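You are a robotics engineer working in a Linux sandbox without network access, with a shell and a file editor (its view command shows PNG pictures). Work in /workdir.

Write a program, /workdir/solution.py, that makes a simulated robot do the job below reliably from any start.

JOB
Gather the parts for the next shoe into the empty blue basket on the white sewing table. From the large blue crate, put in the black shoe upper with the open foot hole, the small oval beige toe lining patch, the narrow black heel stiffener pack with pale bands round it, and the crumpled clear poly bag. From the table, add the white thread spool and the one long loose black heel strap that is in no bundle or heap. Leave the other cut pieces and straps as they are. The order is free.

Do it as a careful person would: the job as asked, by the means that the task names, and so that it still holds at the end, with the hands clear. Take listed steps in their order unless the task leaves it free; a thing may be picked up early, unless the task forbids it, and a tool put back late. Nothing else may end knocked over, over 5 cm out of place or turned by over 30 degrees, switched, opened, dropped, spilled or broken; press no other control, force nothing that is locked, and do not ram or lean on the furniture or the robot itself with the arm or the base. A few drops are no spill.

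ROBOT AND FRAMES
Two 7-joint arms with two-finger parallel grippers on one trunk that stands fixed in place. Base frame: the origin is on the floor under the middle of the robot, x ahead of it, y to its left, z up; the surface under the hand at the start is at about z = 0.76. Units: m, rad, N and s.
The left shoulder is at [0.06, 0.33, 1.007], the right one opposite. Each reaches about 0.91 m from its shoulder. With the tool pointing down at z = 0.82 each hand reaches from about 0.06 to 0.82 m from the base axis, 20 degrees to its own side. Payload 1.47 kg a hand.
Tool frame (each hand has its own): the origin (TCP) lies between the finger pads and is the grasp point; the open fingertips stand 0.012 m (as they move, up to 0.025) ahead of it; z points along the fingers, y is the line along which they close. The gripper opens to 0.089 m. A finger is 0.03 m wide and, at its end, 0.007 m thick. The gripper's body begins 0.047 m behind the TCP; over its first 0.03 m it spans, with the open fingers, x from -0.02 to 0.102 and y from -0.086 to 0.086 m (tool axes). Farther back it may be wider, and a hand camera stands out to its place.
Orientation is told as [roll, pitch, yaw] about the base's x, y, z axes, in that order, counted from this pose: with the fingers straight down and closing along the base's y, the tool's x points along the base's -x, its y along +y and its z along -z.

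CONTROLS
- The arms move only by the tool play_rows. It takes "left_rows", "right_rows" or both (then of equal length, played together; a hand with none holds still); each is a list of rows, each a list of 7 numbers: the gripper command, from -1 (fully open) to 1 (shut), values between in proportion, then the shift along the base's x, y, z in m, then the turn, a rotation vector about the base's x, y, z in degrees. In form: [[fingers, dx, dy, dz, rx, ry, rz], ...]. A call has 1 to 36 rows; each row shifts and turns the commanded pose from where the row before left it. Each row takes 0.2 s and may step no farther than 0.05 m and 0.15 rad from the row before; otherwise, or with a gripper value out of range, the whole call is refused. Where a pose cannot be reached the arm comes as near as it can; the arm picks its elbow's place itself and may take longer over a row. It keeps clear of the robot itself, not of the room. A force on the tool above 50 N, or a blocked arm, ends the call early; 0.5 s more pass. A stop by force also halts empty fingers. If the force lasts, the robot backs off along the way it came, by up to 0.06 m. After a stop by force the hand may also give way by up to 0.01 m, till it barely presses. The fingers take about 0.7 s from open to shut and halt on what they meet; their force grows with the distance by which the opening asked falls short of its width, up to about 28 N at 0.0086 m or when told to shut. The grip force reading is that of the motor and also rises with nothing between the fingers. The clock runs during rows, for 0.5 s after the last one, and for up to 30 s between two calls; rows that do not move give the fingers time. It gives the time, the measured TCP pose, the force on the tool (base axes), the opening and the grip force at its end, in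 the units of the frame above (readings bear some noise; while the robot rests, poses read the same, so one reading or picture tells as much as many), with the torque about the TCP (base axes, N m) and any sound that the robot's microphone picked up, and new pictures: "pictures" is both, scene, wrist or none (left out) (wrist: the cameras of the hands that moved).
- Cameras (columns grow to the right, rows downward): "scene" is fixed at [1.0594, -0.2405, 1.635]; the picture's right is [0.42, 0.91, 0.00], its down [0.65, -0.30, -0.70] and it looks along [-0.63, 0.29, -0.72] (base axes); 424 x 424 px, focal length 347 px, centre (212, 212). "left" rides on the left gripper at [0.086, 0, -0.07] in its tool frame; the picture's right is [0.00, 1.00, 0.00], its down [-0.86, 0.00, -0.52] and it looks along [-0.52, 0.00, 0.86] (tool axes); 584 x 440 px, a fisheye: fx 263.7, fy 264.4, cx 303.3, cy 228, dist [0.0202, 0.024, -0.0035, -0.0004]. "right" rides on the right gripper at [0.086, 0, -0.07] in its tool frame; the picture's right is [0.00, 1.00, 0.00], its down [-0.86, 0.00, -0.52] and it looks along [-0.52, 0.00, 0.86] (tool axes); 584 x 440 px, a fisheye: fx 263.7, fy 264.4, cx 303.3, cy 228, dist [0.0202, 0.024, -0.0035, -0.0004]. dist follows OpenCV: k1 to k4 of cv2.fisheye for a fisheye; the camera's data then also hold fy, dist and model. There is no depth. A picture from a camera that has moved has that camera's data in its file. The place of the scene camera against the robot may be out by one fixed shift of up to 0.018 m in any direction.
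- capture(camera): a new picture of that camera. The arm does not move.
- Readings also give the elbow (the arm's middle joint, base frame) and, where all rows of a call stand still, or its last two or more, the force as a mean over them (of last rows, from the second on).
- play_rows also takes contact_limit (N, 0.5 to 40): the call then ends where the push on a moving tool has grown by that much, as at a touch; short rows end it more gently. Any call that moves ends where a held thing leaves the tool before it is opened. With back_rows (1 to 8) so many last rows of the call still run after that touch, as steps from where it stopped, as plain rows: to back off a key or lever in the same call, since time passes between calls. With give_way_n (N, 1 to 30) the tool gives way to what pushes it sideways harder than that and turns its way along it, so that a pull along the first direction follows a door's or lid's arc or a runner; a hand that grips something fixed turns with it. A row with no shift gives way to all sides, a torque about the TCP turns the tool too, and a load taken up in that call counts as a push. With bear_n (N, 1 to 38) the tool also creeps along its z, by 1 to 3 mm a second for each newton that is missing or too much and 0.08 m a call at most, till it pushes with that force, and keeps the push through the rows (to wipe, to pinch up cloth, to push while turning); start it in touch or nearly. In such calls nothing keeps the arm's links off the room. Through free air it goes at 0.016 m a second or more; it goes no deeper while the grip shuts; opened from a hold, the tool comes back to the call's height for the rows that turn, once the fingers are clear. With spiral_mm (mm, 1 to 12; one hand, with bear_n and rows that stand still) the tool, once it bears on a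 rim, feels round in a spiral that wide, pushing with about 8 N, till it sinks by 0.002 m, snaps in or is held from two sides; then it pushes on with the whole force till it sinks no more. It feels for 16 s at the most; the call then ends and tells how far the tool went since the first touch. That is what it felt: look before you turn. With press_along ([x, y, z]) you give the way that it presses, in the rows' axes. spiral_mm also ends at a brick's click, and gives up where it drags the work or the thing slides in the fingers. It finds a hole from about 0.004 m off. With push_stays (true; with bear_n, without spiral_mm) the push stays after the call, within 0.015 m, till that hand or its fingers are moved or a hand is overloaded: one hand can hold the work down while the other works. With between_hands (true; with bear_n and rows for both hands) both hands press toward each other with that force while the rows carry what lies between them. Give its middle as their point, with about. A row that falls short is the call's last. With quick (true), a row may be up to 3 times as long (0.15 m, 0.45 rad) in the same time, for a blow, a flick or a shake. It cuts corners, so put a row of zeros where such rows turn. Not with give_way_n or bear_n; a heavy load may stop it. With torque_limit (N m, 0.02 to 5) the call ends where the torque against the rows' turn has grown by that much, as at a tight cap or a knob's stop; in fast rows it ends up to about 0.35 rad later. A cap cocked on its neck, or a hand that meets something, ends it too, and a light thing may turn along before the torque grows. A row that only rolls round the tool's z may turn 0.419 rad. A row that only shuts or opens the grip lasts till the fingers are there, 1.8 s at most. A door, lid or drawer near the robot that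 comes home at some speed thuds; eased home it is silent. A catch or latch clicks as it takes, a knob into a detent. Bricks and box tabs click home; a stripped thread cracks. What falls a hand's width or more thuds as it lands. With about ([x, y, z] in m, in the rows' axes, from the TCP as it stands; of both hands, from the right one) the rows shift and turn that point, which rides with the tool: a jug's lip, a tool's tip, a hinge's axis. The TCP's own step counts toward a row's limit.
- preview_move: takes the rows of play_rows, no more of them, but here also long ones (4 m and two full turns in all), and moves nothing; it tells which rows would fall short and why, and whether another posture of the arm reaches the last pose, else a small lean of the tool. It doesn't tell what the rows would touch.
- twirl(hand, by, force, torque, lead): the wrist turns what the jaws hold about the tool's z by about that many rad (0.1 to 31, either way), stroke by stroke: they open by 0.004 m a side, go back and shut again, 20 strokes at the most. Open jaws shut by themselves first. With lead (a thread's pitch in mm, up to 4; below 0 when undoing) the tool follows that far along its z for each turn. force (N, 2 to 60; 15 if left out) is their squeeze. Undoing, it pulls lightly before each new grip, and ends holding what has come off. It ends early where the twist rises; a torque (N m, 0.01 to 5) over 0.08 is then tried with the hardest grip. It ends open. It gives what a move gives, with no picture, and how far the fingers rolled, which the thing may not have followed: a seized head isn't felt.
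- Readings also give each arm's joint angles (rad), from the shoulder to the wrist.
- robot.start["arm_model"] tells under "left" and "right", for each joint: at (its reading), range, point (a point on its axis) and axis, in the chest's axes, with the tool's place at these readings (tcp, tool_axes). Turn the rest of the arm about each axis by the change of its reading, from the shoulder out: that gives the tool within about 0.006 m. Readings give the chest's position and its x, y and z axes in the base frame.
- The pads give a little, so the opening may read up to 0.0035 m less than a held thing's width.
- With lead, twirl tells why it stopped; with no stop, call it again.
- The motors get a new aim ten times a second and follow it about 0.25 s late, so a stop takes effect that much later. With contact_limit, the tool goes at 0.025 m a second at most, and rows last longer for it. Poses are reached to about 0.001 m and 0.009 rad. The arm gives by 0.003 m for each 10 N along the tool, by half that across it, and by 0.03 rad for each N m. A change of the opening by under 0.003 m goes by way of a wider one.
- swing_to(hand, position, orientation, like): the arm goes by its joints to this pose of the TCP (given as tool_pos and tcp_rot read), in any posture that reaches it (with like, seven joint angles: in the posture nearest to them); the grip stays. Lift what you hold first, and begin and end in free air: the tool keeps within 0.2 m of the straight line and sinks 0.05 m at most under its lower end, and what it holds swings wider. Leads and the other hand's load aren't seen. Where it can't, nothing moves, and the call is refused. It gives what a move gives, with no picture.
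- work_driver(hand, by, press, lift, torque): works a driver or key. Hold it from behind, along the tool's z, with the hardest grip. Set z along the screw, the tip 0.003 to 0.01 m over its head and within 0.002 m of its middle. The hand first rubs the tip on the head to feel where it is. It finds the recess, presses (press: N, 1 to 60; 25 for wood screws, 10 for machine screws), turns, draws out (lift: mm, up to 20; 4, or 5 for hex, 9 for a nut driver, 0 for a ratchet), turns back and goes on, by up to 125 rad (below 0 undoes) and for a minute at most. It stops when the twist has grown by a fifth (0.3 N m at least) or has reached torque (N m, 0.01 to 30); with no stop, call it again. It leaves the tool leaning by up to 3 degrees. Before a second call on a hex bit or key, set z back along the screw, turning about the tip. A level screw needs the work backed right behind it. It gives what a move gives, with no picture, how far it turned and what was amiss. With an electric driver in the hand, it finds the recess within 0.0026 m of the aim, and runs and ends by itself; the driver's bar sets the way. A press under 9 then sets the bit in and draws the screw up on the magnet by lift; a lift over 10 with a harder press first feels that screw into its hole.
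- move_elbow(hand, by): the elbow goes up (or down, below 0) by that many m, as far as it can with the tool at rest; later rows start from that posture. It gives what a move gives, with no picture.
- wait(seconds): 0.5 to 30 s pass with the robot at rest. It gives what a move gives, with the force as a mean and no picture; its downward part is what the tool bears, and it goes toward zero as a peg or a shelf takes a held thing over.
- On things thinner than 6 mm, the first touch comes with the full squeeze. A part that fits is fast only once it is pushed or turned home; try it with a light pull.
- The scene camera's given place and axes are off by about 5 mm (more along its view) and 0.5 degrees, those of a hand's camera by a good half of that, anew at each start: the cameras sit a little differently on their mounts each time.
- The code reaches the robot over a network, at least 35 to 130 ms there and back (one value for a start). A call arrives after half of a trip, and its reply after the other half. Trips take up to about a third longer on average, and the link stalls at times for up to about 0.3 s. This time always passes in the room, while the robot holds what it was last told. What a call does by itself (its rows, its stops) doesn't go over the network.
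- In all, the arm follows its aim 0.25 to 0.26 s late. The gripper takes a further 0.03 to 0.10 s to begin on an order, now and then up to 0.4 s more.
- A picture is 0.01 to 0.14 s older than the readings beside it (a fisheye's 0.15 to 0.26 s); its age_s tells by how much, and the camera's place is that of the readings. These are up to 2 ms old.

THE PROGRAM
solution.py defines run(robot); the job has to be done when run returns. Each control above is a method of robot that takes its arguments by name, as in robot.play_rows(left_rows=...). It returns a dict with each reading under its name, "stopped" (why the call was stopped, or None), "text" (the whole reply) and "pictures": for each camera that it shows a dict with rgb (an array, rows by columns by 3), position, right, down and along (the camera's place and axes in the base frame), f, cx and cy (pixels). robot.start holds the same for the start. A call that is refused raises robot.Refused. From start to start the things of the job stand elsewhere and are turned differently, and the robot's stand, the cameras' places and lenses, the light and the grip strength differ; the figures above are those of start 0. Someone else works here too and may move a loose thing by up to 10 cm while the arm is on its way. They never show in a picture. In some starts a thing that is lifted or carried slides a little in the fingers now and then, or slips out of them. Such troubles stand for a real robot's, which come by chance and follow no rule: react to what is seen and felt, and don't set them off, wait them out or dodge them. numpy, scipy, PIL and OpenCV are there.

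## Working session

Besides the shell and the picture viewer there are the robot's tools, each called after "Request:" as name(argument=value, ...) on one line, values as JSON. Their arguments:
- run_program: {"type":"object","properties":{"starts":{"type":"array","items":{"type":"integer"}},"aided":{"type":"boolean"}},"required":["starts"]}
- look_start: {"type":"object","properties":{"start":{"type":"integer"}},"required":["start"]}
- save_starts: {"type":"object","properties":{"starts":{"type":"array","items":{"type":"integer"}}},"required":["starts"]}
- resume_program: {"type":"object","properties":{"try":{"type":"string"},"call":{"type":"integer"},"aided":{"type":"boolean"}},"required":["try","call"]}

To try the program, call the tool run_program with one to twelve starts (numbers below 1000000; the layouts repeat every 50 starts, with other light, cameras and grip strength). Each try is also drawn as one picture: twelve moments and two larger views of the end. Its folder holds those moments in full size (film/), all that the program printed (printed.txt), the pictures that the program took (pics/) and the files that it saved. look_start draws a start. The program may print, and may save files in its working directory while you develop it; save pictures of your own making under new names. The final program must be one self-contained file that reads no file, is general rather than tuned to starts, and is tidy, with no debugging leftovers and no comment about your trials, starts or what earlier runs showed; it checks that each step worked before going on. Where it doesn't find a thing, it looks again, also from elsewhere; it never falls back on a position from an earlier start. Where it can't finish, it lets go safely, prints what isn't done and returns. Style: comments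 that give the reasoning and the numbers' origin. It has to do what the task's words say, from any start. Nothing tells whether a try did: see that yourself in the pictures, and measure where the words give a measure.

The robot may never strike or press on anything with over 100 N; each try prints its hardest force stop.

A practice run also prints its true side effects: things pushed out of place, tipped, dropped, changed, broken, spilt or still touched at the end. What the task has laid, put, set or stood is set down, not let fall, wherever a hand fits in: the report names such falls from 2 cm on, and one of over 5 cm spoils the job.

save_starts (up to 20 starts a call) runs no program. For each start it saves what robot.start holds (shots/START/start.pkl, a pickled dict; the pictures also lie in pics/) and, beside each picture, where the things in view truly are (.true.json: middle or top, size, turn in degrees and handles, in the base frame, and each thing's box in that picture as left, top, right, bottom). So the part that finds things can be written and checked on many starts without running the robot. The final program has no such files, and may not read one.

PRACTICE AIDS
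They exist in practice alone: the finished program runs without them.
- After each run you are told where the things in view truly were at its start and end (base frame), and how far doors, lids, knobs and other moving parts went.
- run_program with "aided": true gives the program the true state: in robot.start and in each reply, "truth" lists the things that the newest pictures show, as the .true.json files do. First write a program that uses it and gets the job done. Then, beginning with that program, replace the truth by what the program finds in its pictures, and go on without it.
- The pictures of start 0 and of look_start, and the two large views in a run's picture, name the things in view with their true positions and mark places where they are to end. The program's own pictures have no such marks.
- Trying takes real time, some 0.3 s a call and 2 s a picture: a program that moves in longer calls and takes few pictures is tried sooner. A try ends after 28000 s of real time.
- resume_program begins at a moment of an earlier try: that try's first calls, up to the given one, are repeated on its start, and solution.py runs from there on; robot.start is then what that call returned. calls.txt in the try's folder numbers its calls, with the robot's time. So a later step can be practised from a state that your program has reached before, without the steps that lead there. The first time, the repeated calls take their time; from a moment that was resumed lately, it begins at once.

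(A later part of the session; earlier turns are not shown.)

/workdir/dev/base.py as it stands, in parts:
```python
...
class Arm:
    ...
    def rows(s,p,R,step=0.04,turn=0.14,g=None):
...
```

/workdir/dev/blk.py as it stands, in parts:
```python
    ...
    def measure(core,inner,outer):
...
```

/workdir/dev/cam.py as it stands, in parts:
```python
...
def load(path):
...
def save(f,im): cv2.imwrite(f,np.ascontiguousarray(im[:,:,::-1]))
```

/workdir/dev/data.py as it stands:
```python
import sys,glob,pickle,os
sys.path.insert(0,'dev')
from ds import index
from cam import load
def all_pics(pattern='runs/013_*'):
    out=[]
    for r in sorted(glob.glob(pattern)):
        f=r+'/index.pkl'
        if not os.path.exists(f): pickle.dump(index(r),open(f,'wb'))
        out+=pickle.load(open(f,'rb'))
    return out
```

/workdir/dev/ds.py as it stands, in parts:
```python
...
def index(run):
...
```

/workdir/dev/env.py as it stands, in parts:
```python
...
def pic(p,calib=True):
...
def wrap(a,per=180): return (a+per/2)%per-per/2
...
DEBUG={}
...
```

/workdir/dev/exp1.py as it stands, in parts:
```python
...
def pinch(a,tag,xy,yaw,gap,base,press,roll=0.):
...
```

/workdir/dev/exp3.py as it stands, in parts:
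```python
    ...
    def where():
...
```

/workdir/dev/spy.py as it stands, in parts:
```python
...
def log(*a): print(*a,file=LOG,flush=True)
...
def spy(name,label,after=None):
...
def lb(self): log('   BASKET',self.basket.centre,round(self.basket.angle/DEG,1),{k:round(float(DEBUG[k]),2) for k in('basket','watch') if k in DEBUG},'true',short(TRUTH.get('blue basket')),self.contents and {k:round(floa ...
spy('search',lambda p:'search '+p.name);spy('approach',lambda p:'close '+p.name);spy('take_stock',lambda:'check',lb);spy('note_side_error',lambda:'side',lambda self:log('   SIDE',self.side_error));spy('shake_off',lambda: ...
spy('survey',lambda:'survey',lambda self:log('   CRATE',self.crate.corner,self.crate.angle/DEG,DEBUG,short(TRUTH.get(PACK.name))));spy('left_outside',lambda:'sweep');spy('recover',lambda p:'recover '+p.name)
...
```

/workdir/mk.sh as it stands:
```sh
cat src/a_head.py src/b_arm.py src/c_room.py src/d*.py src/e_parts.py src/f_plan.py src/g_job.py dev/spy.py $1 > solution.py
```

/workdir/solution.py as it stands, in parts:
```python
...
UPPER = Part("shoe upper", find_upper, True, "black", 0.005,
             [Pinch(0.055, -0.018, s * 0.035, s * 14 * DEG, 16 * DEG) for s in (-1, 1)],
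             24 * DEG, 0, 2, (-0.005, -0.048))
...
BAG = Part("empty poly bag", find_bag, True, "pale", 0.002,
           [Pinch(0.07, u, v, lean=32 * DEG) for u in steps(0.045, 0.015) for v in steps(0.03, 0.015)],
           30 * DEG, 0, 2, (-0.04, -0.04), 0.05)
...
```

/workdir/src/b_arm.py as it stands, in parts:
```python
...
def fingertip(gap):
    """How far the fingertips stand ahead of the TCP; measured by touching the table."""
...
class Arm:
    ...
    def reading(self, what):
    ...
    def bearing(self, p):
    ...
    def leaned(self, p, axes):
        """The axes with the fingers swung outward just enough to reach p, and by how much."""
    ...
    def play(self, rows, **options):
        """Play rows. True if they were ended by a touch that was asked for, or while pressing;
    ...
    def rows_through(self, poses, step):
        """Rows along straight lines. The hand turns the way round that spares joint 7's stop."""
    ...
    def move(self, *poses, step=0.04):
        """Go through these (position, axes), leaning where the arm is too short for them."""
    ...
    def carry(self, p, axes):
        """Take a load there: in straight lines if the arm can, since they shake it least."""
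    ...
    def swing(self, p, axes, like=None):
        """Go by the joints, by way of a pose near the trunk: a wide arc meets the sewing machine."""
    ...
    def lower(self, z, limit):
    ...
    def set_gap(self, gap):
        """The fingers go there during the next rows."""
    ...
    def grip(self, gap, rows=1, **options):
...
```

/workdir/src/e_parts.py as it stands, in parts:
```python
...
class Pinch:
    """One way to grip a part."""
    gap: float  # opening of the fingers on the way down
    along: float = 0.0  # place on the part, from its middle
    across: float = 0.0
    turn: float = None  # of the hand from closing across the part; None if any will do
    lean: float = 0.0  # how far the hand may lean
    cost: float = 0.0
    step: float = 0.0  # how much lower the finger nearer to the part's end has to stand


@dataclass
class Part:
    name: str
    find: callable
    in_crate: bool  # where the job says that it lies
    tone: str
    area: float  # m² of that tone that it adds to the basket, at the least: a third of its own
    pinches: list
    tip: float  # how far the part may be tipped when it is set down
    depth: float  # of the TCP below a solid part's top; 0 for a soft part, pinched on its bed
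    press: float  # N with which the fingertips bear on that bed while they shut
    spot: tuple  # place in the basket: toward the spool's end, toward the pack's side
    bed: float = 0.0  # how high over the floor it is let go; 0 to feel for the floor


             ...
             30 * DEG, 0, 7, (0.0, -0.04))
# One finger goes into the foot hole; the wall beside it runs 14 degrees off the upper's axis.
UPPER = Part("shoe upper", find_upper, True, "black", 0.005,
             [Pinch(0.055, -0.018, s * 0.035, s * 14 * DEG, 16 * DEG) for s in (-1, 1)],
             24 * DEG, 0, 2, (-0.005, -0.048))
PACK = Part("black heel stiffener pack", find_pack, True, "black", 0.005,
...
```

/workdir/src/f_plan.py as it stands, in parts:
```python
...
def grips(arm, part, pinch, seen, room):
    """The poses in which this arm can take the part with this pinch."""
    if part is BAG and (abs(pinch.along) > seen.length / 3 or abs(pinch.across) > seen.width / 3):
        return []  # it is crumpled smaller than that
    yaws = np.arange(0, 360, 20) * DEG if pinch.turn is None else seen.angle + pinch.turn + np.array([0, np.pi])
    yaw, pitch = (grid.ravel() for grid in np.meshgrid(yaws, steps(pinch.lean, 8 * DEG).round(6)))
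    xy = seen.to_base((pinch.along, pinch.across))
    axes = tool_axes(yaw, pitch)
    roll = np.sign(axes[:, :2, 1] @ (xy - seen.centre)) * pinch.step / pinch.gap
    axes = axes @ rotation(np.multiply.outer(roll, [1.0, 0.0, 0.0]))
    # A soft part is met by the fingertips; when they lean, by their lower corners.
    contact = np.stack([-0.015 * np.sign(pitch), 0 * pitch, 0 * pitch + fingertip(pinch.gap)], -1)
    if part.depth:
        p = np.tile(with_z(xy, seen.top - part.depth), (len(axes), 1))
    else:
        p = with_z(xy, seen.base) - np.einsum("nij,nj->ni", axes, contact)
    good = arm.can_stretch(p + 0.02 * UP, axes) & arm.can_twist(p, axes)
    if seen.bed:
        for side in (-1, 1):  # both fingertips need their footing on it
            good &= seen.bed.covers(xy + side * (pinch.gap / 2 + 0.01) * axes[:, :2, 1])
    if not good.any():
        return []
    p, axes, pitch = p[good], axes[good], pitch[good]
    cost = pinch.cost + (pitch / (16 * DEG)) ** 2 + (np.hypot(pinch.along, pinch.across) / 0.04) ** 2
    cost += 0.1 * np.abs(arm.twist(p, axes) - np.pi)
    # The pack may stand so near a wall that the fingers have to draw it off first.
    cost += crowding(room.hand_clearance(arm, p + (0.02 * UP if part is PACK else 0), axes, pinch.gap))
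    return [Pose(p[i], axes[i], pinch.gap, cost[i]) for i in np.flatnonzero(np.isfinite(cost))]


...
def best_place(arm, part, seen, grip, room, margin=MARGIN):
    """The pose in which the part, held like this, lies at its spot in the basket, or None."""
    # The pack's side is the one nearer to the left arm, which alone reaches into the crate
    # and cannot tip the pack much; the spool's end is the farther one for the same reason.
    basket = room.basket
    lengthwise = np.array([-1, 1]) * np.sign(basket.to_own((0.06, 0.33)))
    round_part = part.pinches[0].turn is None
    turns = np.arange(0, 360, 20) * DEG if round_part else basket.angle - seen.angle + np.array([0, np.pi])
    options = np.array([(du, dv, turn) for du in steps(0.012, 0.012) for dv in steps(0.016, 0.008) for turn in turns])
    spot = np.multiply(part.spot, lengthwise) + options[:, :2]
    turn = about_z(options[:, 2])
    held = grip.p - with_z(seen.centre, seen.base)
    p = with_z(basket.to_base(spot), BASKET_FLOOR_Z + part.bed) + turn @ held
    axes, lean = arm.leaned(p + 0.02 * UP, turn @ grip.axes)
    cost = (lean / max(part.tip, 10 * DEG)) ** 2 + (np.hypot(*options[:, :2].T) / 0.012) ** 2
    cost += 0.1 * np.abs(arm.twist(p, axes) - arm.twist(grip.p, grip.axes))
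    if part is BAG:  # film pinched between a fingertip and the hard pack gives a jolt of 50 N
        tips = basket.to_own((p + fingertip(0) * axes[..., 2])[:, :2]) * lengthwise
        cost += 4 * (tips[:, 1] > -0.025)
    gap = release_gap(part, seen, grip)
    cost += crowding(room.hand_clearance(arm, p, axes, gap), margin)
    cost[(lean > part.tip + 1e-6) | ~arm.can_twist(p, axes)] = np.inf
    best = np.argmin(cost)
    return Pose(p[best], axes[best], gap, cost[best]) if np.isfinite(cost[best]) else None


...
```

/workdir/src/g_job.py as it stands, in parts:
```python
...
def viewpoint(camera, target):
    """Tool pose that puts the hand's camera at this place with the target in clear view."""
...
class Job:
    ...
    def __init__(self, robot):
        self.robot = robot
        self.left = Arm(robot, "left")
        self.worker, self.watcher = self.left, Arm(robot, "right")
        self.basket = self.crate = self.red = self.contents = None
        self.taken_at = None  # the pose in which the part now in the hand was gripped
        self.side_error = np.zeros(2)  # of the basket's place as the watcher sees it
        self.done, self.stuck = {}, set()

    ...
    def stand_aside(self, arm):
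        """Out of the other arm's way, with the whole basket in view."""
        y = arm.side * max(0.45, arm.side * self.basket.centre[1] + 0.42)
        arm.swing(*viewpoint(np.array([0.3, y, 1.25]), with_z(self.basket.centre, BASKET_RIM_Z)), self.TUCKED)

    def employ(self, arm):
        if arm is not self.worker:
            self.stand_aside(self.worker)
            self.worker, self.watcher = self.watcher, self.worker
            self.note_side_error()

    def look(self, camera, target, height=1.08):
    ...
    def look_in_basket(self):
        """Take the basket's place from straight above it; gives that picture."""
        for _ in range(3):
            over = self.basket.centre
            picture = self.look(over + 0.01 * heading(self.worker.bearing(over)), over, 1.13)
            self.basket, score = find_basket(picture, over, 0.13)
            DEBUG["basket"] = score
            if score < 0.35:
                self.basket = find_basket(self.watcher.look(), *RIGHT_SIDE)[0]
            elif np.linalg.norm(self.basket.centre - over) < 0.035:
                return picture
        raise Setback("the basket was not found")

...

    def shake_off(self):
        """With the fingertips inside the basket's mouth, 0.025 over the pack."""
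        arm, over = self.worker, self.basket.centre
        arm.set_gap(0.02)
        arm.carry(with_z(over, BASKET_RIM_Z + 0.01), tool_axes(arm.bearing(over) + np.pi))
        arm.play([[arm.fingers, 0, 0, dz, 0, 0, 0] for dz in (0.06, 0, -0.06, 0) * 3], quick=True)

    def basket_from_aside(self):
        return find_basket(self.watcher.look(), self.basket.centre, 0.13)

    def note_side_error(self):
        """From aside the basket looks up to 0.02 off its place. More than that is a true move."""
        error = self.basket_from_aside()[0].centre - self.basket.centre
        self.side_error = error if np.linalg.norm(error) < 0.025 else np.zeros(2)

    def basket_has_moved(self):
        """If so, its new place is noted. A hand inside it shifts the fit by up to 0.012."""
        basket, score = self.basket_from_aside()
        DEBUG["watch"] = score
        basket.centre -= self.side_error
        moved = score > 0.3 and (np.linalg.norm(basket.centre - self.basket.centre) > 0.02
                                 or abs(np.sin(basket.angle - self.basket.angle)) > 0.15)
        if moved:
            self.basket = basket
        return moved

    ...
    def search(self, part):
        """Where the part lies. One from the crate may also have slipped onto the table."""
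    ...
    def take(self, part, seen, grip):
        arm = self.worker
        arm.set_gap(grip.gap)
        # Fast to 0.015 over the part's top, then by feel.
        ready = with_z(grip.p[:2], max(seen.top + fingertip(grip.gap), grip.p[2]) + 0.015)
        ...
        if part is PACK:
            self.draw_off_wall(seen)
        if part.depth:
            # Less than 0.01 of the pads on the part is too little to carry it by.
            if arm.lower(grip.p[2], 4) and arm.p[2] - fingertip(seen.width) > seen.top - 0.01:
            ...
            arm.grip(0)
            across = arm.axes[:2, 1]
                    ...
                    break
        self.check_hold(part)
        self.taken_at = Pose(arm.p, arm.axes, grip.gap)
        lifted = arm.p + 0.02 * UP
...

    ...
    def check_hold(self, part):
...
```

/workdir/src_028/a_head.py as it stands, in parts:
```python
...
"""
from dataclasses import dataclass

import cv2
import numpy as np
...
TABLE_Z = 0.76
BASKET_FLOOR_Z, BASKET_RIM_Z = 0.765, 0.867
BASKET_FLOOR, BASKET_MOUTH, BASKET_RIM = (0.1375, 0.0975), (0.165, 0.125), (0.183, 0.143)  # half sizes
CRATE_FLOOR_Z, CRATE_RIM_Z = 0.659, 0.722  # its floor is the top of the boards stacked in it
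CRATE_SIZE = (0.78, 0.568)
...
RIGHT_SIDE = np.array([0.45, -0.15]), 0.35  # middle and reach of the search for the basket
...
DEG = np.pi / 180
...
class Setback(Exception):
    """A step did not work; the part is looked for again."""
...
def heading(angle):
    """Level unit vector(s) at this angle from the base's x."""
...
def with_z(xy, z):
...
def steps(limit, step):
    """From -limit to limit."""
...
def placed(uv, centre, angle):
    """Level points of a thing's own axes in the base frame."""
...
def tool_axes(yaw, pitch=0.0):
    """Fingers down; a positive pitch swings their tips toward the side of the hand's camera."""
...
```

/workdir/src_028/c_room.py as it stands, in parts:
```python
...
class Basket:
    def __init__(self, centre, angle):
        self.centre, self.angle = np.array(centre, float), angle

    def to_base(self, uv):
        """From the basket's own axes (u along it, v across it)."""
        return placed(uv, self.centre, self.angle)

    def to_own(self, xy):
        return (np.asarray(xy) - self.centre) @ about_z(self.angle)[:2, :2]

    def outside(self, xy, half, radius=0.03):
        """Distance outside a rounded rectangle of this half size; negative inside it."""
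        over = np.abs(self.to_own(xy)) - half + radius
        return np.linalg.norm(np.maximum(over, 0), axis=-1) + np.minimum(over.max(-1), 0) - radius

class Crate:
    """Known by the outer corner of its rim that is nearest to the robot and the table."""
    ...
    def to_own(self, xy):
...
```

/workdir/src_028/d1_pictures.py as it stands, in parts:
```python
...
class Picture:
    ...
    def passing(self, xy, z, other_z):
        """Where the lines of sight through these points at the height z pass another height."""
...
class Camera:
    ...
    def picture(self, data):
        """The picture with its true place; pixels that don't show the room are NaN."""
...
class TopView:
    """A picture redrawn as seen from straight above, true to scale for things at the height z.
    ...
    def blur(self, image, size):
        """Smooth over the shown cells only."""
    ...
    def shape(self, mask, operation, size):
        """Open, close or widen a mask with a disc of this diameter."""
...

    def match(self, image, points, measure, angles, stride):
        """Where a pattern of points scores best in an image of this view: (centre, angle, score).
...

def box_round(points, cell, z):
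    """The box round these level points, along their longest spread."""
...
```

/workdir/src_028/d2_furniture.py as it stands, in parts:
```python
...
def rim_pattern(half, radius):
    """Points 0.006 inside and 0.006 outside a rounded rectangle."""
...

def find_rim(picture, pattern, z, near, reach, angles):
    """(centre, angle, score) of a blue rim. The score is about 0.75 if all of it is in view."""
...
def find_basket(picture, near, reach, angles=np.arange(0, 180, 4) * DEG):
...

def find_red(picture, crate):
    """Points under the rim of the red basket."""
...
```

View /workdir/viz/m.png

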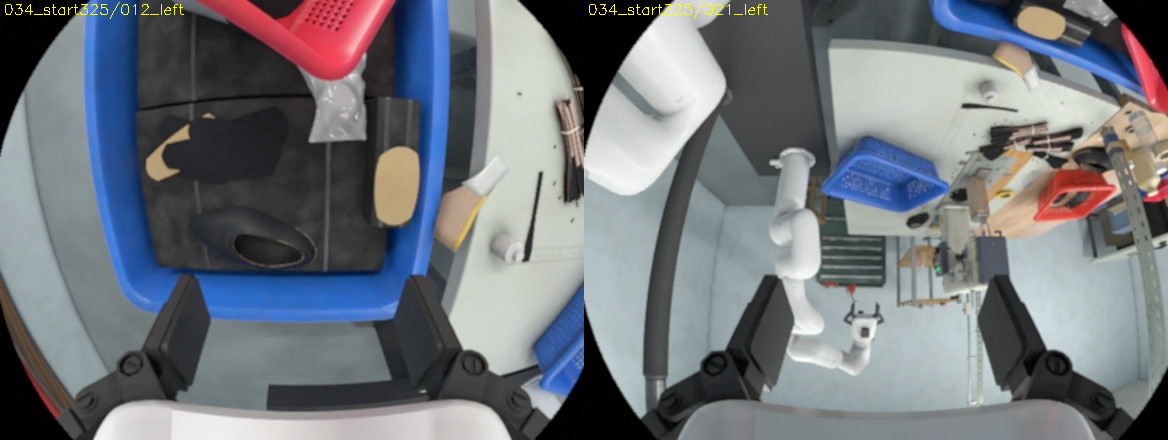

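```bash
cd /workdir && cp -r src src_036 && python3 - <<'E'
import re
p='src/d1_pictures.py';s=open(p).read()
old=s[s.index("    def match(self"):s.index("def box_round")]
new='''    def match(self, image, pattern, measure, angles, stride):
        """Where a pattern of points scores best in an image of this view: (centre, angle, score).

        The pattern is rows by samples by (u, v), or a function that gives it already turned by
        an angle. measure gets the image's values there, one array for each row with the samples
        as its last axis, and gives a score for each sample.
        """
        def turned(angle):
            return pattern(angle) if callable(pattern) else placed(pattern, 0, angle)

        def score(values):
            return np.nan_to_num(measure(*values)).mean(-1)

        def misfit(pose):
            cells = (pose[:2] + turned(pose[2] / lever) - self.xy[0, 0]) / self.cell
            return -score(ndimage.map_coordinates(image, np.moveaxis(cells, -1, 0), order=1, cval=np.nan))

        lever = np.linalg.norm([turned(angle) for angle in angles], axis=-1).max()
        margin, skip = int(lever / self.cell) + 1, round(stride / self.cell)
        windows = np.lib.stride_tricks.sliding_window_view(np.float32(image), (2 * margin + 1,) * 2)[::skip, ::skip]
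        guesses = []
        for angle in angles:
            cells = np.round(turned(angle) / self.cell).astype(int) + margin
            scores = score([windows[..., row[:, 0], row[:, 1]] for row in cells])
            best = np.array(np.unravel_index(scores.argmax(), scores.shape)) * skip + margin
            guesses.append((scores.max(), np.r_[self.xy[tuple(best)], angle * lever]))
        fits = [optimize.minimize(misfit, pose, method="Nelder-Mead", options={
            "initial_simplex": np.vstack([pose, pose + stride / 2 * np.eye(3)]), "xatol": 2e-4, "fatol": 1e-3})
            for _, pose in sorted(guesses, key=lambda guess: -guess[0])[:4]]
        best = min(fits, key=lambda fit: fit.fun)
        return best.x[:2], best.x[2] / lever, -best.fun


'''
open(p,'w').write(s.replace(old,new))
E
cat > dev/side_test.py <<'E'
exec(open('dev/env.py').read())
def blue_search(picture,pattern,z,near,reach,angles,size):
    view=TopView(picture,near,reach+size+0.01,z,0.003)
    holes=view.shape(view.blue,cv2.MORPH_CLOSE,0.018)&~view.blue
    return view.match(view.blur(np.where(holes,1,view.blueness),0.004),pattern,lambda i,o:(i-o).clip(0),angles,0.009)
def fb2(picture,near,reach,foot=(0.14,0.10),passes=2):
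    z=BASKET_RIM_Z-0.009;rim,ft=rim_pattern(BASKET_RIM,0.047),rim_pattern(foot,0.03);A=np.arange(0,180,4)*DEG
    for k in range(passes):
        def outline(a):
            top=placed(rim,near,a);bot=picture.passing(placed(ft,near,a),TABLE_Z,z)
            return np.where((((bot-top)[1]*(top[1]-top[0])).sum(-1)>0)[:,None],bot,top)-near
        size=np.linalg.norm([outline(a) for a in A],axis=-1).max()
        near,a,s=blue_search(picture,outline,z,near,reach,A,size);reach=0.06
    return Basket(near,a),s
if __name__=='__main__':
  rng=np.random.default_rng(0);R=[]
  for d in sorted(glob.glob('runs/034_*')+glob.glob('runs/031_*'))[int(sys.argv[1])::2]:
    L=[json.loads(l) for l in open(d+'/truth.jsonl')];F=sorted(glob.glob(d+'/pics/*png'))
    pos={f:np.array(json.load(open(f[:-3]+'json'))['position']) for f in F}
    F=F[-(len(L)-3):];L=L[3:];ref=None;n=0
    for f,l in zip(F,L):
        if l['label']=='check':
            P=pic(f);b,s=find_basket(P,P.position[:2],0.13)
            if s>0.6: ref=b
        elif l['label'] in('watch','side') and ref is not None:
            n+=1
            if l['cam']=='right' and n%4: continue
            P=pic(f);off=rng.uniform(0.03,0.1)*heading(rng.uniform(0,6.3));row=[]
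            for fn in(find_basket,fb2):
                for o in(0,off):
                    b,s=fn(P,ref.centre+o,0.13);row+=[np.linalg.norm(b.centre-ref.centre),abs(wrap((b.angle-ref.angle)/DEG)),s]
            R.append([l['cam']=='left']+row)
  np.save(f'/tmp/side{sys.argv[1]}.npy',np.array(R,float))
E
(python3 dev/side_test.py 0 & python3 dev/side_test.py 1; wait); python3 - <<'E'
import numpy as np
R=np.vstack([np.load(f'/tmp/side{i}.npy') for i in (0,1)])
for left in(1,0):
    r=R[R[:,0]==left];print('left' if left else 'right',len(r))
    for k,n in enumerate(['old','old off','new','new off']):
        e,a,s=r[:,1+3*k:4+3*k].T;print('  ',n,'err pct',np.percentile(e,[50,90,100]).round(4),'ang',np.percentile(a,[50,90,100]).round(1),'bad',((e>0.025)|(a>8)).sum(),'score',np.percentile(s,[0,10,50]).round(2))
E
```

```text
left 33
   old err pct [0.0097 0.0483 0.0531] ang [ 0.8 85.1 86.1] bad 9 score [0.37 0.41 0.52]
   old off err pct [0.0095 0.0483 0.0529] ang [ 0.8 85.  86.1] bad 9 score [0.37 0.41 0.52]
   new err pct [0.0055 0.0069 0.0113] ang [0.6 1.  1.4] bad 0 score [0.54 0.57 0.64]
   new off err pct [0.006  0.0069 0.012 ] ang [0.6 1.  2.2] bad 0 score [0.54 0.56 0.62]
right 57
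   old err pct [0.004  0.0114 0.0223] ang [0.5 1.1 1.3] bad 0 score [0.49 0.52 0.6 ]
   old off err pct [0.0041 0.0117 0.0219] ang [0.5 1.  1.3] bad 0 score [0.49 0.51 0.6 ]
   new err pct [0.003  0.0048 0.0054] ang [0.5 1.  1.3] bad 0 score [0.52 0.56 0.66]
   new off err pct [0.003  0.0047 0.006 ] ang [0.5 1.  1.1] bad 0 score [0.52 0.56 0.66]
```

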